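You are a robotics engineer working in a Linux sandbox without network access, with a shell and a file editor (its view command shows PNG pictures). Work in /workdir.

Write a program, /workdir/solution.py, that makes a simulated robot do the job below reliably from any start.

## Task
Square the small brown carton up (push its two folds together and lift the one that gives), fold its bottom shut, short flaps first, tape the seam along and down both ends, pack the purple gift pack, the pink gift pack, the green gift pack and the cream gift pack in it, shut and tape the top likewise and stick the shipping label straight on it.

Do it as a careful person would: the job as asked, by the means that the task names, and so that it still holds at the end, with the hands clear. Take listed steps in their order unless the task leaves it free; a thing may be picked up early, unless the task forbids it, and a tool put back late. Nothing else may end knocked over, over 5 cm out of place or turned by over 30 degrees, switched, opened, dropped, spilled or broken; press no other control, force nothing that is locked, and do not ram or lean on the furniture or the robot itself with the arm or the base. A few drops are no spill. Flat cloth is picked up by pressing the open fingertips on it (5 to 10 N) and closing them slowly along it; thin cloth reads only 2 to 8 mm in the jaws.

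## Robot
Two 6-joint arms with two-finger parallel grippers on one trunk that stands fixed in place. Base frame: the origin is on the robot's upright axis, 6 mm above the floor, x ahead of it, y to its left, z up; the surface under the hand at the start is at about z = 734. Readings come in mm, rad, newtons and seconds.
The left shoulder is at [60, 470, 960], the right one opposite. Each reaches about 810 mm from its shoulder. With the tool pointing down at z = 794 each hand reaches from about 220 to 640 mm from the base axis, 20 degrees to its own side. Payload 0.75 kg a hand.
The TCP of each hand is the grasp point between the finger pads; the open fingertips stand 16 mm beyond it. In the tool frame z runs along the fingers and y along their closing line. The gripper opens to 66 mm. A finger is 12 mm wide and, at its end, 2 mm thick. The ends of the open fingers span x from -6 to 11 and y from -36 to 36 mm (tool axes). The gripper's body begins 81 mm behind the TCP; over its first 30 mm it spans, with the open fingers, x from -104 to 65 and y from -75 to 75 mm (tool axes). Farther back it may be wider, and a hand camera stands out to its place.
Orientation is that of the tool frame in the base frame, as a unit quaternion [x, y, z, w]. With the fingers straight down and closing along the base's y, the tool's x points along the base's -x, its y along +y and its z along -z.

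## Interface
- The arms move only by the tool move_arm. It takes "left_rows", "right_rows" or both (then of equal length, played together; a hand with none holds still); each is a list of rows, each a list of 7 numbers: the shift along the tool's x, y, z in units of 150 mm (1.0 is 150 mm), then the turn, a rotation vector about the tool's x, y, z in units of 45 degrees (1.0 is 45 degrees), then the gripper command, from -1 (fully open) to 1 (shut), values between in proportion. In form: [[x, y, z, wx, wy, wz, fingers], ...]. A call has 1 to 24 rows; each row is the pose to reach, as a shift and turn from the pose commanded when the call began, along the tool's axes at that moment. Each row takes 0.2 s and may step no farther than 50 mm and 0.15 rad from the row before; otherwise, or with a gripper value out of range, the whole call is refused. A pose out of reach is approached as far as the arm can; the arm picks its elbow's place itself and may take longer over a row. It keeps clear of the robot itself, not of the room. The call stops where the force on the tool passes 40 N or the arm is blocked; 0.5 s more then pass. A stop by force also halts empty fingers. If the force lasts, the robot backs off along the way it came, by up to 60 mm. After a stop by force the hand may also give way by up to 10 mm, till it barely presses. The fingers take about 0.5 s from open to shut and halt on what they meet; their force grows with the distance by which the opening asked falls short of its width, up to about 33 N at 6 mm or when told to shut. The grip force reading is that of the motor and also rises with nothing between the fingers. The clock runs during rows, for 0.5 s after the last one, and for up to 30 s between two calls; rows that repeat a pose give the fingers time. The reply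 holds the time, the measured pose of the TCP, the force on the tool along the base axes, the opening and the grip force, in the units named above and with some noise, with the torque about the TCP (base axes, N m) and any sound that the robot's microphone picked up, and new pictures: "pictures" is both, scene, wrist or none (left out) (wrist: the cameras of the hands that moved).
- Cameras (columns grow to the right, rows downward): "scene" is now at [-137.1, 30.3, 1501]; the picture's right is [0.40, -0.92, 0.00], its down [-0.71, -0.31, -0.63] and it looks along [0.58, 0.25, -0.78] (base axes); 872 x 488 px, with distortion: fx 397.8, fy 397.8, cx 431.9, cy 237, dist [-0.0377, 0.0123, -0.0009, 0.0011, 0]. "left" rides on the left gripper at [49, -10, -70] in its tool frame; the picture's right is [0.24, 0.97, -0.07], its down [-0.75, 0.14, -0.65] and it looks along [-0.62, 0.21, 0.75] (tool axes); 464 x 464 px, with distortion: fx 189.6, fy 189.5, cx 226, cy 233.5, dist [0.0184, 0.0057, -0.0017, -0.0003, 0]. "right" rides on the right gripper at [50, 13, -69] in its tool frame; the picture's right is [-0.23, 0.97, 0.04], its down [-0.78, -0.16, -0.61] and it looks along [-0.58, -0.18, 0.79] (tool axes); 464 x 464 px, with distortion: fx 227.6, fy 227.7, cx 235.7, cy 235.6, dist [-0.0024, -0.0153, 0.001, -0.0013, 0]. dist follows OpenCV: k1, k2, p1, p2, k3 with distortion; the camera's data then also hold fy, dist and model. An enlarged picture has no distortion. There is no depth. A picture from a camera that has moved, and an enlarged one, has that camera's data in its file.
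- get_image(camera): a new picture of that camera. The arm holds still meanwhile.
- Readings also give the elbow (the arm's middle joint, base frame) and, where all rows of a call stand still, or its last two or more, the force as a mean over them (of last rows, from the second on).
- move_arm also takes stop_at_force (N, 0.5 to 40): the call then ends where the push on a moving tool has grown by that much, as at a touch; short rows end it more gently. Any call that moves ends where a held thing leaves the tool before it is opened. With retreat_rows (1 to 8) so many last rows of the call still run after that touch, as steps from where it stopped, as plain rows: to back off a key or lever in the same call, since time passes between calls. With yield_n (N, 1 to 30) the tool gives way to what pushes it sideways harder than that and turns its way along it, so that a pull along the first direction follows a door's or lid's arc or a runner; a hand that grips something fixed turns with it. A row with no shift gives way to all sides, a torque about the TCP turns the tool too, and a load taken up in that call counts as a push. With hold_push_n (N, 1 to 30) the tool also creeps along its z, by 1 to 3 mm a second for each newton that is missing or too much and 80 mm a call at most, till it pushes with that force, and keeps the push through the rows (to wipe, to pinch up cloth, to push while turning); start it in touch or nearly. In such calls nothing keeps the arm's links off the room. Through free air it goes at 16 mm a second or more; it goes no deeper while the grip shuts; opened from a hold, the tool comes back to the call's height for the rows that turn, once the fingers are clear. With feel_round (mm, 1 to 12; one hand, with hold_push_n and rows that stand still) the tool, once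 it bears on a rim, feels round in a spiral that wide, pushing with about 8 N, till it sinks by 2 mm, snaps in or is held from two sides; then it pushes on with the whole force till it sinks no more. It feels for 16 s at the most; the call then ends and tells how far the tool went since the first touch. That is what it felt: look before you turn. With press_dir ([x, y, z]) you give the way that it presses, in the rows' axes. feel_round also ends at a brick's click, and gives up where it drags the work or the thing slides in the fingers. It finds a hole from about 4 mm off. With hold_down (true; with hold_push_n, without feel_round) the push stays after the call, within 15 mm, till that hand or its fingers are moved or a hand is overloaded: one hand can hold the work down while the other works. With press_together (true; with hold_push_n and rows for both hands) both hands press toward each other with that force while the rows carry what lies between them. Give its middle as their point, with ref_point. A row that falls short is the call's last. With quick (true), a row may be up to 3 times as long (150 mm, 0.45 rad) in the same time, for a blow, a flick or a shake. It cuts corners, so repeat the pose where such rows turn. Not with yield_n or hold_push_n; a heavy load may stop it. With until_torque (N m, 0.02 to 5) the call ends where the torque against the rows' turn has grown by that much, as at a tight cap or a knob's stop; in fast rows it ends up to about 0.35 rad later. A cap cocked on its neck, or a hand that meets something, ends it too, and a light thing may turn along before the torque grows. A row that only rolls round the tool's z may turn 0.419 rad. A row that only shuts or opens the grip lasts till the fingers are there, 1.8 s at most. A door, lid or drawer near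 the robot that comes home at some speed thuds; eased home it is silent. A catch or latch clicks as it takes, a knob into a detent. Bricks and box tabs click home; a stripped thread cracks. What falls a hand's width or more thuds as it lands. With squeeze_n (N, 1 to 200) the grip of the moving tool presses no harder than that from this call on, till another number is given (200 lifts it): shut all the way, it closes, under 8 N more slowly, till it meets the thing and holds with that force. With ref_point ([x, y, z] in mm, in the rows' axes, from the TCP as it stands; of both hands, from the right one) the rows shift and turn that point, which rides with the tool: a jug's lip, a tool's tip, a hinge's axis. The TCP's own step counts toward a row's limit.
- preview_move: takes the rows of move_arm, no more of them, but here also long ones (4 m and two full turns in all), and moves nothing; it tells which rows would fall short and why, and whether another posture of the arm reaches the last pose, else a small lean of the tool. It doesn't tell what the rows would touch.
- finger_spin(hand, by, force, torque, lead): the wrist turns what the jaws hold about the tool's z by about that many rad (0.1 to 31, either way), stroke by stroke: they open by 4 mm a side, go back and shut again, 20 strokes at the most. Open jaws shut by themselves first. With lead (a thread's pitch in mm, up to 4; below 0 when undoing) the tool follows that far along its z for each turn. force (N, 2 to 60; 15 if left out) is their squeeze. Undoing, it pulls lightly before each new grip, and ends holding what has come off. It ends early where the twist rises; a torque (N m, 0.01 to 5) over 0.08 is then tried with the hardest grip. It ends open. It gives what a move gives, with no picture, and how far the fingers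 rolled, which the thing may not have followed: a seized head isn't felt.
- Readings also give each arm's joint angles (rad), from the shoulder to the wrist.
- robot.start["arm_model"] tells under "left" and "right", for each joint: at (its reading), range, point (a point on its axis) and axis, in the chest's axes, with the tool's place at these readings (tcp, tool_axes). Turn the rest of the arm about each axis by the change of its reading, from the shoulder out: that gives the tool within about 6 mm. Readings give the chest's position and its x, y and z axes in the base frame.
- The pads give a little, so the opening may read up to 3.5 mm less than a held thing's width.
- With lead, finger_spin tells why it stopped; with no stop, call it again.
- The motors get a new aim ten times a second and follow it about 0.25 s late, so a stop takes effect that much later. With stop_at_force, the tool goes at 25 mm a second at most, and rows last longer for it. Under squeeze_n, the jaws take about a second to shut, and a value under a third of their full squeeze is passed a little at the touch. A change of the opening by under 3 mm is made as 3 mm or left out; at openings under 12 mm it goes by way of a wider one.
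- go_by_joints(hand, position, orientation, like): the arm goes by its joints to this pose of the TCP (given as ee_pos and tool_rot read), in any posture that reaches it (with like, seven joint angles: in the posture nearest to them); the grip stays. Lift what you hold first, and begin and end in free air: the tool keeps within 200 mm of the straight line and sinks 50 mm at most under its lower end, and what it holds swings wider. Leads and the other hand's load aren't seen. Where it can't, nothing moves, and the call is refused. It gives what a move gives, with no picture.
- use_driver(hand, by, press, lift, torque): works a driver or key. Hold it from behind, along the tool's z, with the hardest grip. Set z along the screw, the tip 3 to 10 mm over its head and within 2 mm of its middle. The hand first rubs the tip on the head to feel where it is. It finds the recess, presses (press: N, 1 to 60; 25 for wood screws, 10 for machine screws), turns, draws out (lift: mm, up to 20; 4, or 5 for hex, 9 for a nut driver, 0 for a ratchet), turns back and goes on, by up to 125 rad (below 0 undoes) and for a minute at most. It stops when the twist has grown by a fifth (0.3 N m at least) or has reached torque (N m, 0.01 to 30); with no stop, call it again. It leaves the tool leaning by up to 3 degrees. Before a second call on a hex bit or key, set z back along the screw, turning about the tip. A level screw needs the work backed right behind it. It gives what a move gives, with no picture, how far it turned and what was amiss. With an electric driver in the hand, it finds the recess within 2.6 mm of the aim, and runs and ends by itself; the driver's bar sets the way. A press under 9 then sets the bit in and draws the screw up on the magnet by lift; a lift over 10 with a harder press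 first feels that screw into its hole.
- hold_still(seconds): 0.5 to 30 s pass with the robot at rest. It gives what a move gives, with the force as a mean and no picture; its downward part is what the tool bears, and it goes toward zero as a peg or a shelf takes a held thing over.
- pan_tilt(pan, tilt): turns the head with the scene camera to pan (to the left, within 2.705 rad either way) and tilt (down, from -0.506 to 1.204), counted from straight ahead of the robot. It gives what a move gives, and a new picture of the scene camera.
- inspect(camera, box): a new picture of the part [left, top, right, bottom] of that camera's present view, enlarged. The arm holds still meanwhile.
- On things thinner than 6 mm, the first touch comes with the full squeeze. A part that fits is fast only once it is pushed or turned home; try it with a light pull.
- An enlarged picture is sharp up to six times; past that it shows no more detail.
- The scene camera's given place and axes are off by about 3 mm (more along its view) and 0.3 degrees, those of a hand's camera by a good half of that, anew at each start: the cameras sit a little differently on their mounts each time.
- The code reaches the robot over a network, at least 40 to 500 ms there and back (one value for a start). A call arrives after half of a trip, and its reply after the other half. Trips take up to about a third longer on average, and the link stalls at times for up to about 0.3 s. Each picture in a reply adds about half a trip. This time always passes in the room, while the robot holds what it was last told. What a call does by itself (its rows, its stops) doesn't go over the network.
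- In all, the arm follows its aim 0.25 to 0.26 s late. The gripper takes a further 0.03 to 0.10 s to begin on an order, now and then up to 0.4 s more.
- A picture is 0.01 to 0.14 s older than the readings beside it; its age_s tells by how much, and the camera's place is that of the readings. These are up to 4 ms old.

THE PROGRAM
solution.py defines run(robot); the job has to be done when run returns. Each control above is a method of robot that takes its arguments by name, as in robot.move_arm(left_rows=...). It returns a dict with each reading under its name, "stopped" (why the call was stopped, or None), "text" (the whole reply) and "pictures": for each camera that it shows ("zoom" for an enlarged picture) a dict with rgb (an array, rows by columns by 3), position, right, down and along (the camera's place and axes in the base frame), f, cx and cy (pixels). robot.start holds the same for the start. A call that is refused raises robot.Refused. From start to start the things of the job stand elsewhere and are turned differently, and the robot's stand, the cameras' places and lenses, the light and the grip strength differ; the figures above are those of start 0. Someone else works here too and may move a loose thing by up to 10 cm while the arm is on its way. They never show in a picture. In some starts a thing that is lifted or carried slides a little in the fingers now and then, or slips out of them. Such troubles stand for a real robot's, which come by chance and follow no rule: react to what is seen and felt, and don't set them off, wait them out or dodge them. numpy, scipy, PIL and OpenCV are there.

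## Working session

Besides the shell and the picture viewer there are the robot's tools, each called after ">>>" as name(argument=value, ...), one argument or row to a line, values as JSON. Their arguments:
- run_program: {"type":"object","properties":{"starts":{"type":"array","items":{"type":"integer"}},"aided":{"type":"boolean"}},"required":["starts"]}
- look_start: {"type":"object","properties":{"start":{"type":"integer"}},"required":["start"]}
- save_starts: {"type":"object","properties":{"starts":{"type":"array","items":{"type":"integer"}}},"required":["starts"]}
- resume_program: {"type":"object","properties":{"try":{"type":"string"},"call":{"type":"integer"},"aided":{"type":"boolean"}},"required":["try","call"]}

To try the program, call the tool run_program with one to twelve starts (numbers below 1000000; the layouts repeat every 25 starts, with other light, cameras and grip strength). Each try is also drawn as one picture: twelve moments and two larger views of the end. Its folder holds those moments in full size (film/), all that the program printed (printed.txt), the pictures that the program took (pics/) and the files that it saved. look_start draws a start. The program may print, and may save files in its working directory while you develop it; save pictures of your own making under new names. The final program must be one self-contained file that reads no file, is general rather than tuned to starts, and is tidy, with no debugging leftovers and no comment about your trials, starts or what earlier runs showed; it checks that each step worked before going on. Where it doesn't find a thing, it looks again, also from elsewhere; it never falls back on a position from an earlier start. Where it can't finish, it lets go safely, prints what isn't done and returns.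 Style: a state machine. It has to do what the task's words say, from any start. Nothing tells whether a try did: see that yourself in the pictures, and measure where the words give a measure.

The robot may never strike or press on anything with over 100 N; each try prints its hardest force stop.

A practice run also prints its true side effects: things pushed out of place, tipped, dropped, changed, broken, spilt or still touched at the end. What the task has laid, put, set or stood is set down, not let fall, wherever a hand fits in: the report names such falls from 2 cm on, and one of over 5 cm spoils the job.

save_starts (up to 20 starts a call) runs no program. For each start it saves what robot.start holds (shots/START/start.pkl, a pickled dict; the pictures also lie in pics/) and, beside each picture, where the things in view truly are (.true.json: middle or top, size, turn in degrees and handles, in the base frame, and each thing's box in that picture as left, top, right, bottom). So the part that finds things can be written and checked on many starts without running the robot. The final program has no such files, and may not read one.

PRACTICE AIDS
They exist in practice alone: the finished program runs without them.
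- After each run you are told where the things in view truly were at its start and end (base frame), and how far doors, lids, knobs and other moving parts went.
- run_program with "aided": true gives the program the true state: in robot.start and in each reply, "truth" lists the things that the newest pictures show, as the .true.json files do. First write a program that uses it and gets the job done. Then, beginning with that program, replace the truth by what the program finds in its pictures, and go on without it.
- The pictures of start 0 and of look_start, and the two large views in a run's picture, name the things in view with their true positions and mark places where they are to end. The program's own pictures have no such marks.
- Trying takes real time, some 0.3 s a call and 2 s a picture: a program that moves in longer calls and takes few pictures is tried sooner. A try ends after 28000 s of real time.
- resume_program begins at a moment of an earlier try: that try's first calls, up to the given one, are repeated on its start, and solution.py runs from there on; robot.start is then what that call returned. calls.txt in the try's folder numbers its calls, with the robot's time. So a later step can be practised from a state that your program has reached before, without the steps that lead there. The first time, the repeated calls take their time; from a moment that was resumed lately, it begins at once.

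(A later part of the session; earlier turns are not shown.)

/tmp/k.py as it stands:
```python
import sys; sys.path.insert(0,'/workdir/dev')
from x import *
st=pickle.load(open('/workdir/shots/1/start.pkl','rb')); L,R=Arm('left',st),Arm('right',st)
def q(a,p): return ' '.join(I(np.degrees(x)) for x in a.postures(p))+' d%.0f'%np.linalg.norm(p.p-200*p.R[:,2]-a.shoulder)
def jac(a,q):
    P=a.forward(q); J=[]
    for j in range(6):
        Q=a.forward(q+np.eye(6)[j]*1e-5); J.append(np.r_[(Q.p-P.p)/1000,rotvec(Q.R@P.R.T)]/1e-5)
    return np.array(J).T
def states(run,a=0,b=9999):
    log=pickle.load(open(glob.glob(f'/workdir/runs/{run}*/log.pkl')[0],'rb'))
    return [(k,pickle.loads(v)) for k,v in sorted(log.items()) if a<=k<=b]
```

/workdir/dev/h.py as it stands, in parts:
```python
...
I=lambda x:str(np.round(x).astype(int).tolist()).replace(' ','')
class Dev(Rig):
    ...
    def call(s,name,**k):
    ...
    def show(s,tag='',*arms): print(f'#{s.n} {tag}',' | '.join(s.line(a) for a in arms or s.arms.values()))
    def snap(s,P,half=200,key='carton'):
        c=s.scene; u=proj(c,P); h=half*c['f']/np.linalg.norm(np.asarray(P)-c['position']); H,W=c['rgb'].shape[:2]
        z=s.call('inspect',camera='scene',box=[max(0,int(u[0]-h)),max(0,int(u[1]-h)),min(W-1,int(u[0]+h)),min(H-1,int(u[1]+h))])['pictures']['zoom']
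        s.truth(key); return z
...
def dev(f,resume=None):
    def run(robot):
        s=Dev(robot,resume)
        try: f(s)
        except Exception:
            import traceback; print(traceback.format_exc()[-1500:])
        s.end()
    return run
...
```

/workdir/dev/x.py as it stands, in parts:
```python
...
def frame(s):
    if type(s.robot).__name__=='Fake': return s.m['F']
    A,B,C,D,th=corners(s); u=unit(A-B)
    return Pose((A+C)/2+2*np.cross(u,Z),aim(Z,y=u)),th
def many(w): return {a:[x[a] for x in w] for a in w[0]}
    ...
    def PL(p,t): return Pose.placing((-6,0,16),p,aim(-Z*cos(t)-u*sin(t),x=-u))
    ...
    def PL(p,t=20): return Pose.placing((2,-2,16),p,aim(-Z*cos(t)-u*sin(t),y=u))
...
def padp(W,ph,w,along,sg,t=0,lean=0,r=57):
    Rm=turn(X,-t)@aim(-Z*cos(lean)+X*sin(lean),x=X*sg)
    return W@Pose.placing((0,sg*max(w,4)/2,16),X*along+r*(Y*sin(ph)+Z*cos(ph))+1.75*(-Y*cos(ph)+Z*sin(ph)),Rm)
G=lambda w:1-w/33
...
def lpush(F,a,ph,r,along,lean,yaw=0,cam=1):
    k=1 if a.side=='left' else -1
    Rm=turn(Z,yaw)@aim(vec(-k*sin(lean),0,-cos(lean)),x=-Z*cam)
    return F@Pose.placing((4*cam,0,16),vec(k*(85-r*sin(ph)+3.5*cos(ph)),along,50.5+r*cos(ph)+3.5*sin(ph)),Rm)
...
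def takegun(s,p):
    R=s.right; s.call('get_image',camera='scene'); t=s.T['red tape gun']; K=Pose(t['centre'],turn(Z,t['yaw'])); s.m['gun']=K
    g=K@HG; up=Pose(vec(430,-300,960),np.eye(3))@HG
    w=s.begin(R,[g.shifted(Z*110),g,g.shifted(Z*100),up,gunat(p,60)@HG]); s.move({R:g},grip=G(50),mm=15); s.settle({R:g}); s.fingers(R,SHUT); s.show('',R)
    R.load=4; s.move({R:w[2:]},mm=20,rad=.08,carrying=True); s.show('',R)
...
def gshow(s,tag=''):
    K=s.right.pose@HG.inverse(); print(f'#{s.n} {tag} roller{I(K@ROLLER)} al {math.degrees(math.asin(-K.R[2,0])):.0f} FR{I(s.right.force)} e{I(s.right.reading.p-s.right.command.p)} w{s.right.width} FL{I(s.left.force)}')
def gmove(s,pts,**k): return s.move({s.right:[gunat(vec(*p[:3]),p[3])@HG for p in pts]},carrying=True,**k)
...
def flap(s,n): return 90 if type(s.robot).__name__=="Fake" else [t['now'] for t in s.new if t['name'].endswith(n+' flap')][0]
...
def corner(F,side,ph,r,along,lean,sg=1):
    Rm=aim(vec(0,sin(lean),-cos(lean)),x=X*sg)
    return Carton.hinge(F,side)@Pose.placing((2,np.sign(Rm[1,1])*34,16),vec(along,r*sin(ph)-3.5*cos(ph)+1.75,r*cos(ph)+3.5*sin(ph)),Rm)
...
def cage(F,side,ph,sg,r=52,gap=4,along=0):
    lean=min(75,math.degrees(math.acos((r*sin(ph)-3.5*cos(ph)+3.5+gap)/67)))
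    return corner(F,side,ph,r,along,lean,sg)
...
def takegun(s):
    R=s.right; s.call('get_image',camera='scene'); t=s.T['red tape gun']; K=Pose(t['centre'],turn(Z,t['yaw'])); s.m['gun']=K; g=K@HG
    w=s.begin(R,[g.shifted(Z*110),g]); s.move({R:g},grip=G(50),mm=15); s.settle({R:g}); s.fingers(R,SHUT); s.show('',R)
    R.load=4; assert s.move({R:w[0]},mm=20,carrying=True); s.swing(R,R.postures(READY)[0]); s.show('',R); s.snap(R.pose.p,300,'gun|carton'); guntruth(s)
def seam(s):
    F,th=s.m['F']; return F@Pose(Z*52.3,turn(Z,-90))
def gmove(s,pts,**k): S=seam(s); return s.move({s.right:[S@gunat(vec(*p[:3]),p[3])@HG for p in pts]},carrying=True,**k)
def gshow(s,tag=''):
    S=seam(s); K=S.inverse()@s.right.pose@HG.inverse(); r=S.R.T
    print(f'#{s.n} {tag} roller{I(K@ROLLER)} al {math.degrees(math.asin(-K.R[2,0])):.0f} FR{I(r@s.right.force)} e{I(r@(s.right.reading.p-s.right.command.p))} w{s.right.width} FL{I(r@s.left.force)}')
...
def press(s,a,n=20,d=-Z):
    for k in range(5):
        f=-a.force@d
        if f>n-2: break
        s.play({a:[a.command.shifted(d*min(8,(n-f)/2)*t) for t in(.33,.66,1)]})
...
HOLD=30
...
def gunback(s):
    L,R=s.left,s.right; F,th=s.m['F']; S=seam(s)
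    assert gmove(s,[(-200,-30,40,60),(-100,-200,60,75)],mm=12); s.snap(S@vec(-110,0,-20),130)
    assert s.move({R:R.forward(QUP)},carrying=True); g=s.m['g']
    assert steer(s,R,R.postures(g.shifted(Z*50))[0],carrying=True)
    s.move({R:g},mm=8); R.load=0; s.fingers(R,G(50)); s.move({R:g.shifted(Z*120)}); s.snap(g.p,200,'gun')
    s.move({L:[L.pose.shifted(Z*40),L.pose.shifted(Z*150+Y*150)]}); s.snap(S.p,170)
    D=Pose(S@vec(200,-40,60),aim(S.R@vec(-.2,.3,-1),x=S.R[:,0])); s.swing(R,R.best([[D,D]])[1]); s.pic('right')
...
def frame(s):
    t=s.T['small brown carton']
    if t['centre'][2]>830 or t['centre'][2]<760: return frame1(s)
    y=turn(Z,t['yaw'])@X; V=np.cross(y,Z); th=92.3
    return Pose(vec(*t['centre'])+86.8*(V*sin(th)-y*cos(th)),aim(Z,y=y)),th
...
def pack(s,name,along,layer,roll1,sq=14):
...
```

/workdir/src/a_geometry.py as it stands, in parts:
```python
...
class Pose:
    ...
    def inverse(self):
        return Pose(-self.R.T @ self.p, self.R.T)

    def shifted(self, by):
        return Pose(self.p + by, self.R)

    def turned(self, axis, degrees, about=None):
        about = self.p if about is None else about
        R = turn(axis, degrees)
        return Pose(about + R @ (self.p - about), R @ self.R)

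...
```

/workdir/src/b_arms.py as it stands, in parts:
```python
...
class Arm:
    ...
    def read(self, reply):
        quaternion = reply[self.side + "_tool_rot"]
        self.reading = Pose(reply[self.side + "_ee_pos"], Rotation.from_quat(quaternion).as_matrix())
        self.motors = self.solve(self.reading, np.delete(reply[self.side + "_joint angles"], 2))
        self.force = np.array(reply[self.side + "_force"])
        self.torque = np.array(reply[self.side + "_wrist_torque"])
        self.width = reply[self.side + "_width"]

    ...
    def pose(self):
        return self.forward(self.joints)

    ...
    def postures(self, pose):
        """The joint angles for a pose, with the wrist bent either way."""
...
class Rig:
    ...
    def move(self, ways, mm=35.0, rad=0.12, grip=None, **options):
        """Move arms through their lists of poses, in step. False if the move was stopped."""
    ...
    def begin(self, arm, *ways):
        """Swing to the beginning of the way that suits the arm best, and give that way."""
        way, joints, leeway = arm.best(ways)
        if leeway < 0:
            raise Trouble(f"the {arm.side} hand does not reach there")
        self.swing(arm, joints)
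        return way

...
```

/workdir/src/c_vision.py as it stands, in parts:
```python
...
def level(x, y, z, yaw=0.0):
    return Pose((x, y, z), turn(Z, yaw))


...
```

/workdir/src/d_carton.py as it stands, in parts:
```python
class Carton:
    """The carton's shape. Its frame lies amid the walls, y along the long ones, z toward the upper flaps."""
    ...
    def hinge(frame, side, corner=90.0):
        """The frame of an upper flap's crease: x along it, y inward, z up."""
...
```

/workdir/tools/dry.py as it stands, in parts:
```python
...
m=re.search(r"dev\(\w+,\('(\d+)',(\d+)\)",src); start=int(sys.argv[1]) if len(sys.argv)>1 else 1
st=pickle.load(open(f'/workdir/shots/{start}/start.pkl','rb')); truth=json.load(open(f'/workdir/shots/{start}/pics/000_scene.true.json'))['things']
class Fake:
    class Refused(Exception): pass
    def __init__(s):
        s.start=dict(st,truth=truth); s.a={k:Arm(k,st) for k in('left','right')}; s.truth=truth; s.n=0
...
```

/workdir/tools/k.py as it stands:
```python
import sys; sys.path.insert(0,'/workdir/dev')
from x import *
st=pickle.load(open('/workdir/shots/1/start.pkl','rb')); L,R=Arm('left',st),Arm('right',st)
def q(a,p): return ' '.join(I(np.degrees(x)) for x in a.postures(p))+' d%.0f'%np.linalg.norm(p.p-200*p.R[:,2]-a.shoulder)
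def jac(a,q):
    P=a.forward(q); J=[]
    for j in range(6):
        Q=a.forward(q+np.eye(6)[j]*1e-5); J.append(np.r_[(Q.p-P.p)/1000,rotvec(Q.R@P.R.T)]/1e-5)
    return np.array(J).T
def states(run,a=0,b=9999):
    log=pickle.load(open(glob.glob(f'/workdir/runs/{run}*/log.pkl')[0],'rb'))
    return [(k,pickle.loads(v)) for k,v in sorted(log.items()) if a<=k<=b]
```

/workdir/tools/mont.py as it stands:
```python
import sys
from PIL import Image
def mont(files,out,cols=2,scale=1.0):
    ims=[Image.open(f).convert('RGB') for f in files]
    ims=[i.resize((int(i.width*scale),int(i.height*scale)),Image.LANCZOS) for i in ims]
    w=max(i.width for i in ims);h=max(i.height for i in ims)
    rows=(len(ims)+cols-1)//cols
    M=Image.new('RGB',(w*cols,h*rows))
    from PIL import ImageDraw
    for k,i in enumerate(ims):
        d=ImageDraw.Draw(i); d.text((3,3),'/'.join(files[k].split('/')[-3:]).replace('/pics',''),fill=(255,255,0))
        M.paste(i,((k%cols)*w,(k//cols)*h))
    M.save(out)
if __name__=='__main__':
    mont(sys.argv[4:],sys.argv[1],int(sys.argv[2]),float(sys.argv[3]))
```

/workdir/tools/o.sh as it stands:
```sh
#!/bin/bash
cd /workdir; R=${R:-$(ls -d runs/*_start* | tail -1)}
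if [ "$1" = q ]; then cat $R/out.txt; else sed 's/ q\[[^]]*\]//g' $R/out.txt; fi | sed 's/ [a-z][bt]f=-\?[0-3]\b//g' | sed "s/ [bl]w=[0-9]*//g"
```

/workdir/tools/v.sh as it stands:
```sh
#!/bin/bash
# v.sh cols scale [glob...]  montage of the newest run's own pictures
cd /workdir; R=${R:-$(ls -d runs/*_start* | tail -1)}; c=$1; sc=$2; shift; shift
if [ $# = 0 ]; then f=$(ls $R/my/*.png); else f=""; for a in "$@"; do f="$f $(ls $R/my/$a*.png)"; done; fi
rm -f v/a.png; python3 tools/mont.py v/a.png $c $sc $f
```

View /workdir/v/a.png

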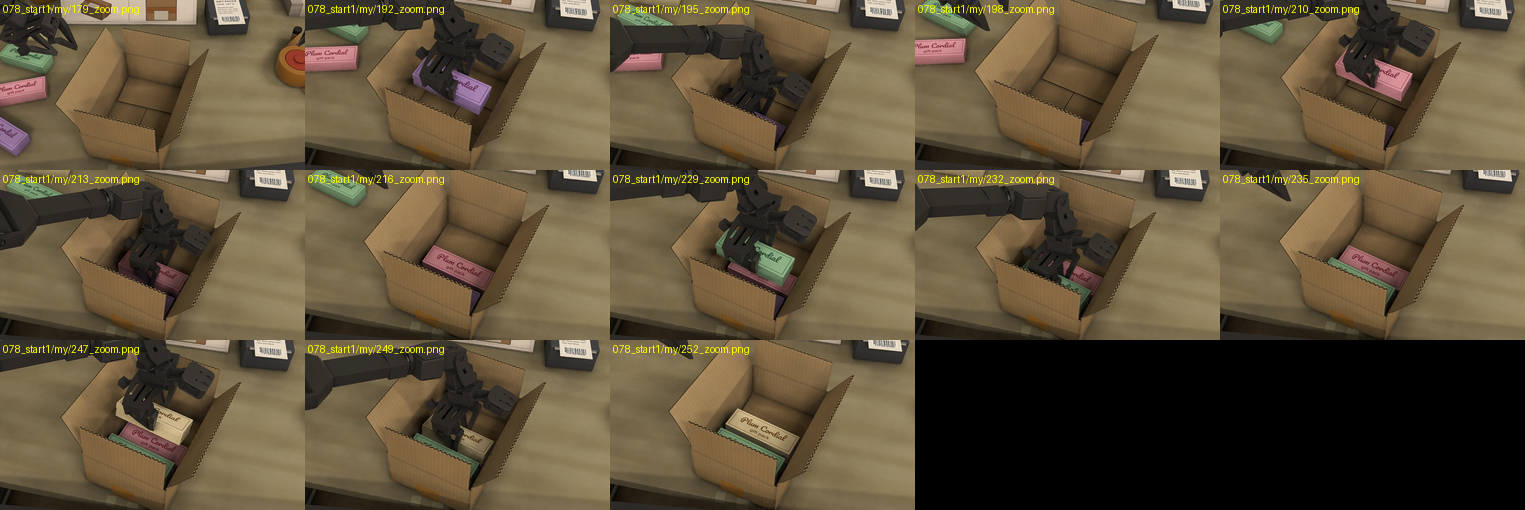

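```bash
cd /workdir
cat >> dev/x.py <<'E'
def topshorts(s,deep=163):
    L,R=s.left,s.right; F,th=frame(s); W={a:Carton.hinge(F,a.side,th) for a in(L,R)}
    def P(ph,w,r=None):
        o={}
        for a in W:
            p=ph if a is R else min(ph,96)
            o[a]=padp(W[a],p,w,24 if a is R else -25,-1,np.interp(ph,[0,90,100,120,140,160],[0,-30,-30,-12,0,8]),np.interp(ph,[0,140],[15,20]) if a is R else 10,r or np.interp(p,[90,150],[57,50]))
        return o
    for a in W: s.begin(a,[P(0,0,125)[a],P(0,0)[a],P(100,40)[a],P(deep,0)[a]])
    s.move(P(0,0),grip=G(40),mm=15,squeeze_n=200); s.move(P(0,40),mm=5)
    assert s.move(many([P(q,40) for q in np.linspace(10,100,9)]),mm=8); s.snap(F.p)
    assert s.move(many([P(110,20),P(120,0)]),mm=4,ease=SHUT)
    assert s.move(many([P(q,0) for q in np.linspace(130,deep,4)]),mm=6); s.show(); s.snap(F.p)
    s.move({R:[P(*x)[R] for x in((140,0),(115,0),(90,0),(30,0,110))]}); s.snap(F.p)
def toplongs(s):
    L,R=s.left,s.right; F,th=frame(s); M=F.p; V=F.R[:,0]; W=Carton.hinge(F,'left',th)
    hold=lambda ph:padp(W,ph,0,-25,-1,5,10,74); hold2=lambda ph:hold(ph).turned(Z,-30)
    s.move({L:[hold2(88),hold2(100)]},mm=5); press(s,L,14); s.show('',L)
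    w=s.begin(R,*[[cage(F,'front',-40,sg,along=-25).shifted(-V*40+Z*15)]+[cage(F,'front',p,sg,np.interp(p,[0,60],[64,52]),along=-25) for p in(-40,-20,0,15,30,45,60,75,90,96)] for sg in(-1,)])
    s.move({R:w[1]},mm=15,grip=OPEN); s.snap(M)
    assert s.move({R:w[2:6]},mm=5); s.show(); s.snap(M)
    assert s.move({R:w[6:]},mm=5); press(s,R,14); s.show(); s.snap(M); assert flap(s,'front top')>85
    F,th=frame(s); PL=lambda ph,r=66,lean=None:lpush(F,L,ph,r,HOLD,lean or 55,0,-1)
    s.move({L:[L.pose.shifted(Z*130+V*20),L.pose.shifted(Z*140+V*200)]},mm=20); s.snap(M)
    s.begin(L,[PL(-40,66,70).shifted(V*50+Z*30),PL(-40,66,70),PL(90)]); s.move({L:PL(-40,66,70)},mm=15,grip=SHUT)
    assert s.move({L:[PL(-20,68,70),PL(0,70,65),PL(20,70),PL(40,70)]},mm=6); s.show(); s.snap(M)
    assert s.move({L:[PL(60,70),PL(78,70),PL(84,80,60),PL(86,100,65),PL(93,100,65)]},mm=6); press(s,L); s.show()
    s.move({R:R.pose.shifted(Z*80-V*120)}); s.snap(M); assert flap(s,'front top')>85; s.m['F']=frame(s)
E
cat > solution.py <<'E'
import sys; sys.path.insert(0,'/workdir/dev')
from x import *
def f(s):
    s.call('pan_tilt',pan=-.1,tilt=.8); topshorts(s); toplongs(s)
run=dev(f,('078',252))
E
V=1 python3 tools/dry.py; python3 - <<'E'
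exec(open('tools/k.py').read())
F=level(370,15,788,65)
for p in (cage(F,'front',90,-1,along=-25),padp(Carton.hinge(F,'left'),100,0,-25,-1,5,10,74).turned(Z,-30),lpush(F,L,-40,66,30,70,0,-1)): g=F.inverse()@p; print(I(g.p),I(100*g.R.T))
E
```

```text
Traceback (most recent call last):
  File "/workdir/dev/h.py", line 55, in run
    try: f(s)
         ~^^^
  File "solution.py", line 4, in f
    s.call('pan_tilt',pan=-.1,tilt=.8); topshorts(s); toplongs(s)
                                        ~~~~~~~~~^^^
  File "/workdir/dev/x.py", line 653, in topshorts
    for a in W: s.begin(a,[P(0,0,125)[a],P(0,0)[a],P(100,40)[a],P(deep,0)[a]])
                ~~~~~~~^^^^^^^^^^^^^^^^^^^^^^^^^^^^^^^^^^^^^^^^^^^^^^^^^^^^^^^
  File "/workdir/src/b_arms.py", line 215, in begin
    raise Trouble(f"the {arm.side} hand does not reach there")
h.Trouble: the right hand does not reach there


Traceback (most recent call last):
  File "/workdir/dev/h.py", line 55, in run
    try: f(s)
         ~^^^
  File "solution.py", line 4, in f
    s.call('pan_tilt',pan=-.1,tilt=.8); topshorts(s); toplongs(s)
                                        ~~~~~~~~~^^^
  File "/workdir/dev/x.py", line 653, in topshorts
    for a in W: s.begin(a,[P(0,0,125)[a],P(0,0)[a],P(100,40)[a],P(deep,0)[a]])
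                ~~~~~~~^^^^^^^^^^^^^^^^^^^^^^^^^^^^^^^^^^^^^^^^^^^^^^^^^^^^^^^
  File "/workdir/src/b_arms.py", line 215, in begin
    raise Trouble(f"the {arm.side} hand does not reach there")
h.Trouble: the right hand does not reach there


[-71,23,53] [[0,100,0],[89,0,46],[46,0,-89]]
[28,45,51] [[86,-48,-17],[-50,-86,-9],[-11,16,-98]]
[144,30,108] [[-34,0,94],[0,100,0],[-94,0,-34]]
```

```bash
cd /workdir; cat >> dev/x.py <<'E'
def topshorts(s,deep=163):
    L,R=s.left,s.right; F,th=frame(s); W={a:Carton.hinge(F,a.side,th) for a in(L,R)}
    PL=lambda ph,r=57,t=-15:padp(W[L],ph,0,-25,-1,t,10,r)
    PR=lambda ph,r=None:padp(W[R],ph,0,np.interp(ph,[110,150],[-5,24]),-1,np.interp(ph,[140,160],[0,8]),20,r or np.interp(ph,[90,150],[57,50]))
    P=lambda *x:{L:PL(*x),R:PR(*x)}
    for a in W: s.begin(a,[P(-12,115)[a],P(-18,60)[a],P(100)[a]])
    s.move(P(-18,60),grip=SHUT,mm=15,squeeze_n=200)
    assert s.move(many([P(q) for q in np.linspace(0,96,9)]),mm=8); s.snap(F.p)
    assert s.move({L:PL(104,57,3),R:PR(120)},mm=4); press(s,L,14)
    assert s.move({R:[PR(q) for q in np.linspace(130,deep,4)]},mm=6); s.show(); s.snap(F.p)
    s.move({R:[PR(140),PR(115),PR(90),PR(30,110),PR(30,130).shifted(-F.R[:,0]*160)]}); s.snap(F.p)
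E
python3 tools/dry.py
```

```text
dry ok
```

>>> resume_program(
  try="078_start1",
  call=252,
  aided=true,
)

```text
start 1: the program ran to its end; ended at 510 s after 26 calls; force stops 0; side effects: order carton right top is still touched; order carton front top is still touched; picture: runs/079_start1/film.png
truly, at the start (base frame, mm): small brown carton middle [378.0, 60.0, 737.0], turned -99.0 degrees; purple gift pack middle [364.0, 347.0, 752.0], turned -127.0 degrees; small brown carton inside top [334.0, 67.0, 824.0], turned -99.0 degrees; pink gift pack middle [479.0, 327.0, 752.0], turned -82.0 degrees; green gift pack middle [597.0, 325.0, 752.0], turned -115.0 degrees; cream gift pack middle [710.0, 328.0, 752.0], turned -96.0 degrees; shipping label middle [672.0, -265.0, 811.0], turned -93.0 degrees; small brown carton back wall middle [352.0, -108.0, 747.0], turned to 178.0 degrees (shut 90.0, open 0.0); small brown carton back bottom flap middle [260.0, -94.0, 747.0], turned to 0.0 degrees (shut 90.0, open 0.0); small brown carton back top flap middle [445.0, -122.0, 747.0], turned to 0.0 degrees (shut 90.0, open 0.0); small brown carton left wall middle [383.0, 95.0, 744.0], turned to 2.0 degrees (shut 90.0, open 0.0); small brown carton front bottom flap middle [285.0, 74.0, 737.0], turned to 0.0 degrees (shut 90.0, open 0.0); small brown carton front top flap middle [471.0, 46.0, 737.0], turned to 0.0 degrees (shut 90.0, open 0.0); small brown carton left bottom flap middle [294.0, 108.0, 744.0], turned to 0.0 degrees (shut 90.0, open 0.0); small brown carton left top flap middle [472.0, 81.0, 744.0], turned to 0.0 degrees (shut 90.0, open 0.0); red tape gun middle [443.0, -438.0, 765.0], turned 4.0 degrees
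truly, at the end (base frame, mm): small brown carton middle [337.0, -68.0, 788.0], turned 156.0 degrees; cream gift pack middle [362.0, 13.0, 789.0], turned -116.0 degrees; shipping label middle [672.0, -265.0, 811.0], turned -93.0 degrees; small brown carton front top flap middle [351.0, -38.0, 867.0], turned to 49.8 degrees (shut 90.0, open 0.0); small brown carton right top flap middle [297.0, 46.0, 821.0], turned to 107.9 degrees (shut 90.0, open 0.0); small brown carton back wall middle [404.0, 92.0, 788.0], turned to 91.7 degrees (shut 90.0, open 0.0); small brown carton right wall middle [259.0, 62.0, 788.0], turned to 88.3 degrees (shut 90.0, open 0.0); small brown carton back top flap middle [412.0, 111.0, 877.0], turned to -27.8 degrees (shut 90.0, open 0.0); small brown carton left top flap middle [442.0, -21.0, 836.0], turned to 88.6 degrees (shut 90.0, open 0.0); small brown carton left wall middle [482.0, -38.0, 788.0], turned to 88.3 degrees (shut 90.0, open 0.0); red tape gun middle [446.0, -433.0, 765.0], turned 12.0 degrees; label feeder middle [698.0, -266.0, 773.0], turned -93.0 degrees
truly, parts that move: small brown carton back wall turns from 90 (shut) to 0 (open) degrees: 178 at the start, 91.7 to 178 on the way, 91.7 at the end; small brown carton back bottom flap turns from 90 (shut) to 0 (open) degrees: 0 at the start, 0 to 90 on the way, 90 at the end; small brown carton back top flap turns from 90 (shut) to 0 (open) degrees: 0 at the start, -44.6 to 1.4 on the way, -27.8 at the end; small brown carton left wall turns from 90 (shut) to 0 (open) degrees: 2 at the start, 2 to 88.3 on the way, 88.3 at the end; small brown carton front bottom flap turns from 90 (shut) to 0 (open) degrees: 0 at the start, 0 to 90.1 on the way, 90.1 at the end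; small brown carton front top flap turns from 90 (shut) to 0 (open) degrees: 0 at the start, -44.5 to 49.8 on the way, 49.8 at the end; small brown carton left bottom flap turns from 90 (shut) to 0 (open) degrees: 0 at the start, 0 to 89.8 on the way, 89.7 at the end; small brown carton left top flap turns from 90 (shut) to 0 (open) degrees: 0 at the start, 0 to 158.8 on the way, 88.6 at the end
```

```bash
cd /workdir; tools/o.sh | sed 's/ .bf=90//g;s/ gift pack//g'; tools/v.sh 5 0.35 '*zoom'
```

```text
#258 TRUTH [ [337,-69,788] yaw 156.0 tilt 90] btf=-28 ftf=-28 ltf=97 rtf=96 rw=88
#264  l p[325,64,834] e[-2,-1,5] F[-1,2,14] w0.0 | r p[464,-8,799] e[-6,2,-6] F[-2,1,2] w0.0
#265 TRUTH [ [337,-69,788] yaw 156.0 tilt 90] btf=-28 ftf=-28 ltf=159 rtf=108 rw=88
#267 TRUTH [ [337,-69,788] yaw 156.0 tilt 90] btf=-28 ftf=-28 ltf=86 rtf=108 rw=88
#272  l p[339,58,829] e[0,0,5] F[-2,2,13] w0.0
#275 TRUTH [ [337,-69,788] yaw 156.0 tilt 90] btf=-28 ftf=-28 ltf=86 rtf=108 rw=88
#276  l p[339,58,829] e[0,0,5] F[-2,2,12] w0.0 | r p[311,-64,867] e[-2,-8,-19] F[-2,-6,-2] w65.5
#277 TRUTH [ [337,-68,788] yaw 156.0 tilt 90] btf=-28 ftf=27 ltf=88 rtf=108 rw=88
#278   !! ["right hand out of reach, approached as far as the arm can: row 5 (row 5: the arm can't take that pose from this posture; short by 5.0 mm and 0.035 rad)"]
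Traceback (most recent call last):
  File "/workdir/dev/h.py", line 55, in run
    try: f(s)
         ~^^^
  File "solution.py", line 4, in f
    s.call('pan_tilt',pan=-.1,tilt=.8); topshorts(s); toplongs(s)
                                                      ~~~~~~~~^^^
  File "/workdir/dev/x.py", line 666, in toplongs
    assert s.move({R:w[6:]},mm=5); press(s,R,14); s.show(); s.snap(M); assert flap(s,'front top')>85
           ~~~~~~^^^^^^^^^^^^^^^^
AssertionError
```

View /workdir/v/a.png

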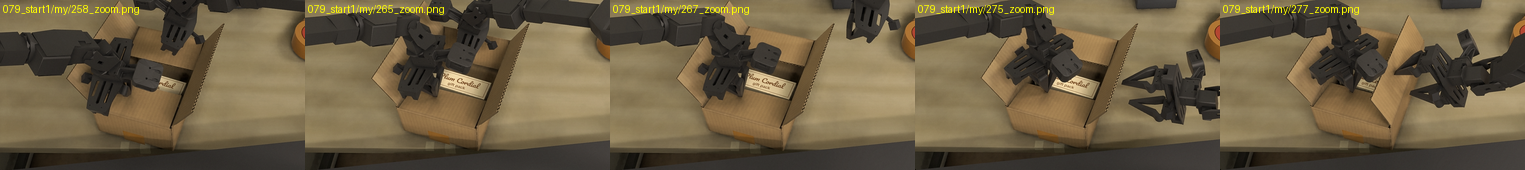

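```bash
cd /workdir; grep -E '^#27[3-8]' runs/079_start1/full.txt | cut -c1-130; python3 - <<'E'
exec(open('tools/k.py').read())
for F in(level(370,15,788,65),level(385,-15,872,65)):
  for a,sd in((R,'front'),(L,'back')):
    print(a.side,[ (p,I(np.degrees(a.postures(cage(F,sd,p,-1))[0][3:]))) for p in(0,30,45,60,75,90)])
E
```

```text
#273 t=501.3 go_by_joints r p[273,-148,862] e[-76,11,-121] F[2,1,5] w0.0 q[47,23,152,161,70,-88]
#274 t=502.7 move_arm r p[286,-122,854] e[13,26,-8] F[-2,-4,4] w65.5 q[49,26,146,162,67,-87]
#275 t=None inspect
#276 t=507.5 move_arm r p[311,-64,867] e[23,52,11] F[-2,-6,-2] w65.5 q[54,19,130,160,30,-78]
#277 t=None inspect
#278 t=510.0 move_arm r p[317,-52,864] e[6,5,-19] F[-3,-8,6] w65.9 q[56,18,119,101,7,-19]
right [(0, '[161,59,-84]'), (30, '[157,36,-78]'), (45, '[141,17,-60]'), (60, '[59,9,22]'), (75, '[18,19,63]'), (90, '[12,25,70]')]
left [(0, '[77,82,136]'), (30, '[69,72,143]'), (45, '[59,65,153]'), (60, '[48,61,163]'), (75, '[37,59,173]'), (90, '[32,57,177]')]
right [(0, '[148,45,-72]'), (30, '[132,25,-55]'), (45, '[80,15,-2]'), (60, '[30,22,48]'), (75, '[15,33,64]'), (90, '[11,38,68]')]
left [(0, '[77,83,150]'), (30, '[66,76,159]'), (45, '[55,72,168]'), (60, '[43,71,177]'), (75, '[33,72,-175]'), (90, '[28,72,-172]')]
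```

```bash
cd /workdir
cat >> dev/x.py <<'E'
def toplongs(s):
    L,R=s.left,s.right; F,th=frame(s); M=F.p; V=F.R[:,0]
    C=lambda p:corner(F,'front',p,np.interp(p,[0,60],[64,52]),-25,27,-1)
    w=s.begin(R,[C(-40).shifted(-V*30+Z*30)]+[C(p) for p in(-40,-20,0,15,30,45,60,75,90,96)])
    s.move({R:w[1]},mm=15,grip=OPEN)
    assert s.move({R:w[2:]},mm=5); press(s,R,14); s.show(); s.snap(M); assert flap(s,'front top')>85
    F,th=frame(s); PL=lambda ph,r=66,lean=None:lpush(F,L,ph,r,HOLD,lean or 55,0,-1)
    s.move({L:[L.pose.shifted(Z*130+V*20),L.pose.shifted(Z*140+V*200)]},mm=20); s.snap(M)
    s.begin(L,[PL(-40).shifted(V*50+Z*30),PL(-40),PL(90)]); s.move({L:PL(-40)},mm=15,grip=SHUT)
    assert s.move({L:[PL(-20,68),PL(0,70),PL(20,70),PL(40,70)]},mm=6); s.show(); s.snap(M)
    assert s.move({L:[PL(60,70),PL(78,70),PL(84,80,60),PL(86,100,65),PL(93,100,65)]},mm=6); press(s,L); s.show()
    s.move({R:R.pose.shifted(Z*80-V*120)}); s.snap(M); assert flap(s,'front top')>85; s.m['F']=frame(s)
def tape(s,xf=110,xn=-120,a0=88,a1=44):
    L,R=s.left,s.right; F,th=s.m['F']; S=seam(s); s.heard=[]
    assert gmove(s,[(165,-60,10,a0),(162,0,-30,a0),(160,0,-52,a0)],mm=12)
    assert gmove(s,[(xf,0,-52,a0)],mm=4); gshow(s)
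    assert gmove(s,[(xf,0,-10,a0)],mm=4); gshow(s)
    assert gmove(s,[(112,0,8,a0-6),(106,0,8,60),(98,0,2,45),(45,0,0,45)],mm=4,rad=.04); gshow(s)
    assert 'rip' in s.heard or type(s.robot).__name__=='Fake'
    PL=lambda r,h:lpush(F,L,90,r,0,65,0,-1).shifted(Z*h)
    s.move({L:[L.pose.shifted(Z*15),PL(36,15),PL(36,-3)]},mm=8); press(s,L)
    assert gmove(s,[(0,0,0,40),(-125,0,0,40)],mm=5); gshow(s)
    assert gmove(s,[(-156,0,0,a1),(-156,0,-12,a1)],mm=4); gshow(s)
    assert gmove(s,[(xn,0,-12,a1)],mm=4); gshow(s)
    assert gmove(s,[(xn,0,-52,a1)],mm=4); gshow(s); s.show('',R)
    assert gmove(s,[(-180,0,-45,a1),(-215,0,10,a1)],mm=6); gshow(s)
E
cat > solution.py <<'E'
import sys; sys.path.insert(0,'/workdir/dev')
from x import *
def f(s):
    toplongs(s); takegun(s); tape(s); gunback(s)
run=dev(f,('079',272))
E
python3 tools/dry.py
```

```text
dry ok
```

>>> resume_program(
  try="079_start1",
  call=272,
  aided=true,
)

```text
start 1: the program ran to its end; ended at 658 s after 73 calls; force stops 0; side effects: none; picture: runs/080_start1/film.png
truly, at the start (base frame, mm): small brown carton middle [378.0, 60.0, 737.0], turned -99.0 degrees; purple gift pack middle [364.0, 347.0, 752.0], turned -127.0 degrees; small brown carton inside top [334.0, 67.0, 824.0], turned -99.0 degrees; pink gift pack middle [479.0, 327.0, 752.0], turned -82.0 degrees; green gift pack middle [597.0, 325.0, 752.0], turned -115.0 degrees; cream gift pack middle [710.0, 328.0, 752.0], turned -96.0 degrees; shipping label middle [672.0, -265.0, 811.0], turned -93.0 degrees; small brown carton back wall middle [352.0, -108.0, 747.0], turned to 178.0 degrees (shut 90.0, open 0.0); small brown carton back bottom flap middle [260.0, -94.0, 747.0], turned to 0.0 degrees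 (shut 90.0, open 0.0); small brown carton back top flap middle [445.0, -122.0, 747.0], turned to 0.0 degrees (shut 90.0, open 0.0); small brown carton left wall middle [383.0, 95.0, 744.0], turned to 2.0 degrees (shut 90.0, open 0.0); small brown carton front bottom flap middle [285.0, 74.0, 737.0], turned to 0.0 degrees (shut 90.0, open 0.0); small brown carton front top flap middle [471.0, 46.0, 737.0], turned to 0.0 degrees (shut 90.0, open 0.0); small brown carton left bottom flap middle [294.0, 108.0, 744.0], turned to 0.0 degrees (shut 90.0, open 0.0); small brown carton left top flap middle [472.0, 81.0, 744.0], turned to 0.0 degrees (shut 90.0, open 0.0); red tape gun middle [443.0, -438.0, 765.0], turned 4.0 degrees
truly, at the end (base frame, mm): small brown carton middle [337.0, -68.0, 788.0], turned 156.0 degrees; purple gift pack middle [316.0, 38.0, 759.0], turned -113.0 degrees; pink gift pack middle [371.0, 10.0, 755.0], turned -115.0 degrees; green gift pack middle [308.0, 39.0, 791.0], turned -116.0 degrees; cream gift pack middle [362.0, 13.0, 788.0], turned -116.0 degrees; shipping label middle [672.0, -265.0, 811.0], turned -93.0 degrees; small brown carton left wall middle [482.0, -38.0, 788.0], turned to 88.3 degrees (shut 90.0, open 0.0); small brown carton left top flap middle [442.0, -21.0, 835.0], turned to 90.0 degrees (shut 90.0, open 0.0); small brown carton left bottom flap middle [442.0, -21.0, 741.0], turned to 89.7 degrees (shut 90.0, open 0.0); small brown carton front top flap middle [355.0, -29.0, 839.0], turned to 90.2 degrees (shut 90.0, open 0.0); small brown carton back top flap middle [386.0, 53.0, 838.0], turned to 90.3 degrees (shut 90.0, open 0.0); small brown carton back wall middle [404.0, 92.0, 788.0], turned to 91.7 degrees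 (shut 90.0, open 0.0); small brown carton front bottom flap middle [355.0, -29.0, 737.0], turned to 90.0 degrees (shut 90.0, open 0.0); small brown carton right top flap middle [299.0, 45.0, 835.0], turned to 90.0 degrees (shut 90.0, open 0.0); label feeder middle [698.0, -266.0, 773.0], turned -93.0 degrees; small brown carton right wall middle [259.0, 62.0, 788.0], turned to 88.3 degrees (shut 90.0, open 0.0)
truly, parts that move: small brown carton back wall turns from 90 (shut) to 0 (open) degrees: 178 at the start, 91.7 to 178 on the way, 91.7 at the end; small brown carton back bottom flap turns from 90 (shut) to 0 (open) degrees: 0 at the start, 0 to 90 on the way, 90 at the end; small brown carton back top flap turns from 90 (shut) to 0 (open) degrees: 0 at the start, -27.8 to 90.3 on the way, 90.3 at the end; small brown carton left wall turns from 90 (shut) to 0 (open) degrees: 2 at the start, 2 to 88.3 on the way, 88.3 at the end; small brown carton front bottom flap turns from 90 (shut) to 0 (open) degrees: 0 at the start, 0 to 90.1 on the way, 90 at the end; small brown carton front top flap turns from 90 (shut) to 0 (open) degrees: 0 at the start, -27.7 to 90.3 on the way, 90.2 at the end; small brown carton left bottom flap turns from 90 (shut) to 0 (open) degrees: 0 at the start, 0 to 89.8 on the way, 89.7 at the end; small brown carton left top flap turns from 90 (shut) to 0 (open) degrees: 0 at the start, 0 to 158.8 on the way, 90 at the end
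```

```bash
cd /workdir; tools/o.sh | sed 's/ .bf=90//g;s/ gift pack//g'; tools/v.sh 5 0.35 '*'
```

```text
#278  l p[340,58,828] e[0,0,5] F[-1,2,11] w0.0 | r p[322,-39,838] e[2,2,8] F[-5,-7,13] w65.9
#279 TRUTH [ [337,-68,788] yaw 156.0 tilt 90] btf=-28 ftf=90 ltf=90 rtf=108 rw=88
#281 TRUTH [ [337,-68,788] yaw 156.0 tilt 90] btf=-28 ftf=90 ltf=90 rtf=90 rw=88
#284  l p[367,77,904] e[2,7,-5] F[-4,9,4] w0.0 | r p[322,-39,838] e[2,2,8] F[-4,-9,15] w65.9
#285 TRUTH [ [337,-68,788] yaw 156.0 tilt 90] btf=38 ftf=90 ltf=90 rtf=90 rw=88
#291  l p[346,16,846] e[3,-4,17] F[-4,4,18] w0.0 | r p[322,-39,838] e[2,2,8] F[-2,-5,11] w65.9
#293 TRUTH [ [337,-68,788] yaw 156.0 tilt 90] btf=89 ftf=90 ltf=90 rtf=90 rw=88
turn 0
#298  r p[410,-461,768] e[-1,-2,0] F[-2,0,2] w21.8
#301  r p[520,-389,1115] e[8,0,-26] F[7,-1,-4] w21.8
#301  roller[311,-300,90] al 83 FR[6,2,-4] e[7,3,-26] w21.8 FL[-5,2,18] TRUE[306,-296,92] al 84 c[-45,-1] box[3,0,0]
#303  r p[446,-149,1044] e[-1,-5,-14] F[-6,-2,-3] w21.8
#303  roller[138,-112,18] al 81 FR[-5,-5,-3] e[2,-5,-14] w21.8 FL[-4,1,18] TRUE[131,-112,20] al 82 c[2,1] box[3,0,0]
#307   !! ['heard: rip']
#307  roller[128,-3,-53] al 86 FR[9,5,-8] e[12,-3,-36] w22.6 FL[-4,1,18] TRUE[137,0,-52] al 82 c[-2,0] box[3,0,0]
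#309   !! ['heard: rip']
#309  roller[127,-5,-15] al 85 FR[4,0,-10] e[10,-2,-44] w22.6 FL[-5,1,17] TRUE[139,-3,-13] al 81 c[1,1] box[3,0,0]
#311   !! ['heard: rip']
#312   !! ['heard: rip']
#313   !! ['heard: rip']
#313  roller[50,5,12] al 44 FR[2,5,0] e[3,1,-16] w21.8 FL[-4,1,19] TRUE[52,5,12] al 43 c[0,-1] box[3,0,0]
#321   !! ['heard: rip, rip']
#322   !! ['heard: rip, rip']
#322  roller[-122,5,12] al 39 FR[3,-5,4] e[2,0,-5] w21.8 FL[-1,0,18] TRUE[-119,5,12] al 38 c[0,-1] box[3,0,0]
#324  roller[-160,2,-16] al 46 FR[0,0,-1] e[2,1,-13] w21.8 FL[-2,2,18] TRUE[-158,2,-18] al 46 c[0,0] box[3,0,0]
#326  roller[-133,0,-19] al 47 FR[-7,6,-8] e[-8,0,-34] w21.8 FL[-2,2,18] TRUE[-133,0,-22] al 48 c[1,1] box[3,0,0]
#328   !! ['heard: snap']
#328  roller[-132,0,-58] al 47 FR[-5,-1,0] e[-6,-3,-11] w21.8 FL[-1,1,18] TRUE[-133,-1,-62] al 48 c[2,1] box[3,0,0]
#329  r p[152,104,935] e[-7,0,-11] F[-4,1,0] w21.8
#330  roller[-217,-1,8] al 45 FR[0,-1,-8] e[1,1,-42] w21.8 FL[-1,0,17] TRUE[-215,8,5] al 45 c[3,-1] box[3,0,0]
#334 TRUTH [ [337,-68,788] yaw 156.0 tilt 90] btf=90 ftf=90 ltf=90 rtf=90
#341 TRUTH [red tape gun [448,-434,765] yaw 12.0 tilt 0]
#343 TRUTH [ [337,-68,788] yaw 156.0 tilt 90] btf=90 ftf=90 ltf=90 rtf=90 rw=88
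```

View /workdir/v/a.png

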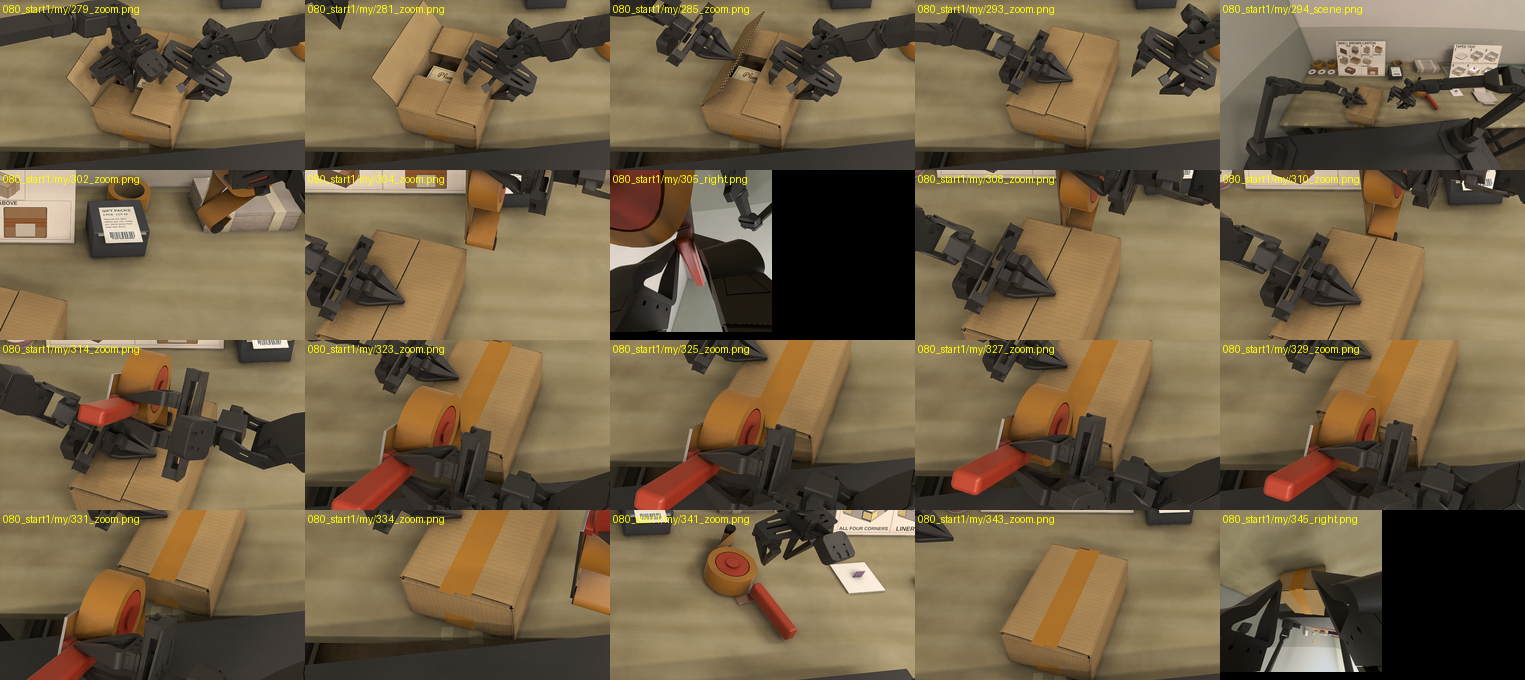

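```bash
cd /workdir
cat > solution.py <<'E'
import sys; sys.path.insert(0,'/workdir/dev')
from x import *
def f(s):
    L,R=s.left,s.right; F,th=s.m['F']; S=seam(s)
    for al in (42,39,36,33):
        assert gmove(s,[(-152,0,-8,al)],mm=6,rad=.06); assert gmove(s,[(-118,0,-8,al)],mm=4); s.heard=[]
        assert gmove(s,[(-118,0,-28,al)],mm=4); gshow(s,al)
        if s.heard: break
    assert gmove(s,[(-118,0,-46,al)],mm=4); gshow(s); s.show('',R)
    for al in (44,48,52,56,60):
        assert gmove(s,[(-118,0,-48,al)],mm=4,rad=.03); gshow(s,al)
        if 'snap' in s.heard: break
    assert gmove(s,[(-180,0,-45,45)],mm=6); gshow(s); assert gmove(s,[(-215,0,10,45)],mm=6); gshow(s); gunback(s)
    print(s.T['shipping label'],s.T['label feeder']); s.snap(vec(*s.T['shipping label']['centre']),90)
run=dev(f,('080',324))
E
python3 tools/dry.py | tail -2
```

```text
dry ok
```

>>> resume_program(
  try="080_start1",
  call=324,
  aided=true,
)

```text
start 1: the program ran to its end; ended at 663 s after 27 calls; force stops 0; side effects: none; picture: runs/081_start1/film.png
truly, at the start (base frame, mm): small brown carton middle [378.0, 60.0, 737.0], turned -99.0 degrees; purple gift pack middle [364.0, 347.0, 752.0], turned -127.0 degrees; small brown carton inside top [334.0, 67.0, 824.0], turned -99.0 degrees; pink gift pack middle [479.0, 327.0, 752.0], turned -82.0 degrees; green gift pack middle [597.0, 325.0, 752.0], turned -115.0 degrees; cream gift pack middle [710.0, 328.0, 752.0], turned -96.0 degrees; shipping label middle [672.0, -265.0, 811.0], turned -93.0 degrees; small brown carton back wall middle [352.0, -108.0, 747.0], turned to 178.0 degrees (shut 90.0, open 0.0); small brown carton back bottom flap middle [260.0, -94.0, 747.0], turned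 to 0.0 degrees (shut 90.0, open 0.0); small brown carton back top flap middle [445.0, -122.0, 747.0], turned to 0.0 degrees (shut 90.0, open 0.0); small brown carton left wall middle [383.0, 95.0, 744.0], turned to 2.0 degrees (shut 90.0, open 0.0); small brown carton front bottom flap middle [285.0, 74.0, 737.0], turned to 0.0 degrees (shut 90.0, open 0.0); small brown carton front top flap middle [471.0, 46.0, 737.0], turned to 0.0 degrees (shut 90.0, open 0.0); small brown carton left bottom flap middle [294.0, 108.0, 744.0], turned to 0.0 degrees (shut 90.0, open 0.0); small brown carton left top flap middle [472.0, 81.0, 744.0], turned to 0.0 degrees (shut 90.0, open 0.0); red tape gun middle [443.0, -438.0, 765.0], turned 4.0 degrees
truly, at the end (base frame, mm): small brown carton middle [337.0, -68.0, 788.0], turned 156.0 degrees; purple gift pack middle [316.0, 38.0, 759.0], turned -113.0 degrees; pink gift pack middle [371.0, 10.0, 755.0], turned -115.0 degrees; green gift pack middle [308.0, 39.0, 791.0], turned -116.0 degrees; cream gift pack middle [363.0, 13.0, 788.0], turned -116.0 degrees; shipping label middle [672.0, -265.0, 811.0], turned -93.0 degrees; small brown carton left wall middle [482.0, -38.0, 788.0], turned to 88.3 degrees (shut 90.0, open 0.0); small brown carton left top flap middle [442.0, -21.0, 835.0], turned to 90.0 degrees (shut 90.0, open 0.0); small brown carton left bottom flap middle [442.0, -21.0, 741.0], turned to 89.7 degrees (shut 90.0, open 0.0); small brown carton front top flap middle [355.0, -29.0, 839.0], turned to 90.2 degrees (shut 90.0, open 0.0); small brown carton back top flap middle [386.0, 53.0, 838.0], turned to 90.3 degrees (shut 90.0, open 0.0); small brown carton back wall middle [404.0, 92.0, 788.0], turned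 to 91.7 degrees (shut 90.0, open 0.0); small brown carton front bottom flap middle [355.0, -29.0, 737.0], turned to 90.0 degrees (shut 90.0, open 0.0); small brown carton right top flap middle [299.0, 45.0, 835.0], turned to 90.0 degrees (shut 90.0, open 0.0); label feeder middle [698.0, -266.0, 773.0], turned -93.0 degrees; small brown carton back bottom flap middle [386.0, 53.0, 737.0], turned to 90.0 degrees (shut 90.0, open 0.0)
truly, parts that move: small brown carton back wall turns from 90 (shut) to 0 (open) degrees: 178 at the start, 91.7 to 178 on the way, 91.7 at the end; small brown carton back bottom flap turns from 90 (shut) to 0 (open) degrees: 0 at the start, 0 to 90 on the way, 90 at the end; small brown carton back top flap turns from 90 (shut) to 0 (open) degrees: 0 at the start, -27.8 to 90.3 on the way, 90.3 at the end; small brown carton left wall turns from 90 (shut) to 0 (open) degrees: 2 at the start, 2 to 88.3 on the way, 88.3 at the end; small brown carton front bottom flap turns from 90 (shut) to 0 (open) degrees: 0 at the start, 0 to 90 on the way, 90 at the end; small brown carton front top flap turns from 90 (shut) to 0 (open) degrees: 0 at the start, -27.7 to 90.3 on the way, 90.2 at the end; small brown carton left bottom flap turns from 90 (shut) to 0 (open) degrees: 0 at the start, 0 to 89.7 on the way, 89.7 at the end; small brown carton left top flap turns from 90 (shut) to 0 (open) degrees: 0 at the start, 0 to 90 on the way, 90 at the end
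```

```bash
cd /workdir; tools/o.sh | sed 's/ .bf=90//g;s/ gift pack//g'; python3 tools/mont.py v/a.png 3 0.6 $(ls runs/081_start1/my/*.png | tail -5 | sed 2d)
```

```text
#327   !! ['heard: rip']
#327 42 roller[-129,0,-31] al 44 FR[-5,2,-1] e[-10,-3,-10] w21.8 FL[-1,1,18] TRUE[-132,1,-38] al 46 c[1,0] box[3,0,0]
#329   !! ['heard: rip, snap, rip']
#329  roller[-126,0,-49] al 43 FR[-3,-4,-1] e[-10,-5,-13] w22.2 FL[-1,0,18] TRUE[-134,-2,-59] al 47 c[1,1] box[3,0,0]
#330  r p[148,105,937] e[-11,0,-13] F[-4,-3,-1] w22.2
#331   !! ['heard: snap']
#331 44 roller[-127,0,-54] al 46 FR[-5,6,-10] e[-8,-2,-34] w22.2 FL[-2,1,18] TRUE[-134,0,-63] al 50 c[1,1] box[3,0,0]
#333  roller[-180,-2,-49] al 46 FR[5,-5,-2] e[6,-2,-15] w21.8 FL[-1,1,18] TRUE[-184,-3,-55] al 49 c[0,1] box[3,0,0]
#335  roller[-216,0,9] al 46 FR[1,0,-7] e[3,1,-41] w21.8 FL[-2,0,19] TRUE[-213,10,5] al 46 c[3,-2] box[3,0,0]
#339 TRUTH [ [337,-68,788] yaw 156.0 tilt 90] btf=90 ftf=90 ltf=90 rtf=90
#346 TRUTH [red tape gun [447,-433,765] yaw 12.0 tilt 0]
#348 TRUTH [ [337,-68,788] yaw 156.0 tilt 90] btf=90 ftf=90 ltf=90 rtf=90 rw=88
{'name': 'shipping label', 'centre': [672.0, -265.0, 811.0], 'size': [76.0, 114.0, 0.0], 'yaw': -93.0, 'tilt': 0, 'foot_top_z': [810.0, 811.0]} {'name': 'label feeder', 'centre': [698.0, -266.0, 773.0], 'size': [120.0, 118.0, 75.0], 'yaw': -93.0, 'tilt': 0, 'foot_top_z': [736.0, 811.0]}
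#351 TRUTH [ [337,-68,788] yaw 156.0 tilt 90] btf=90 ftf=90 ltf=90 rtf=90
```

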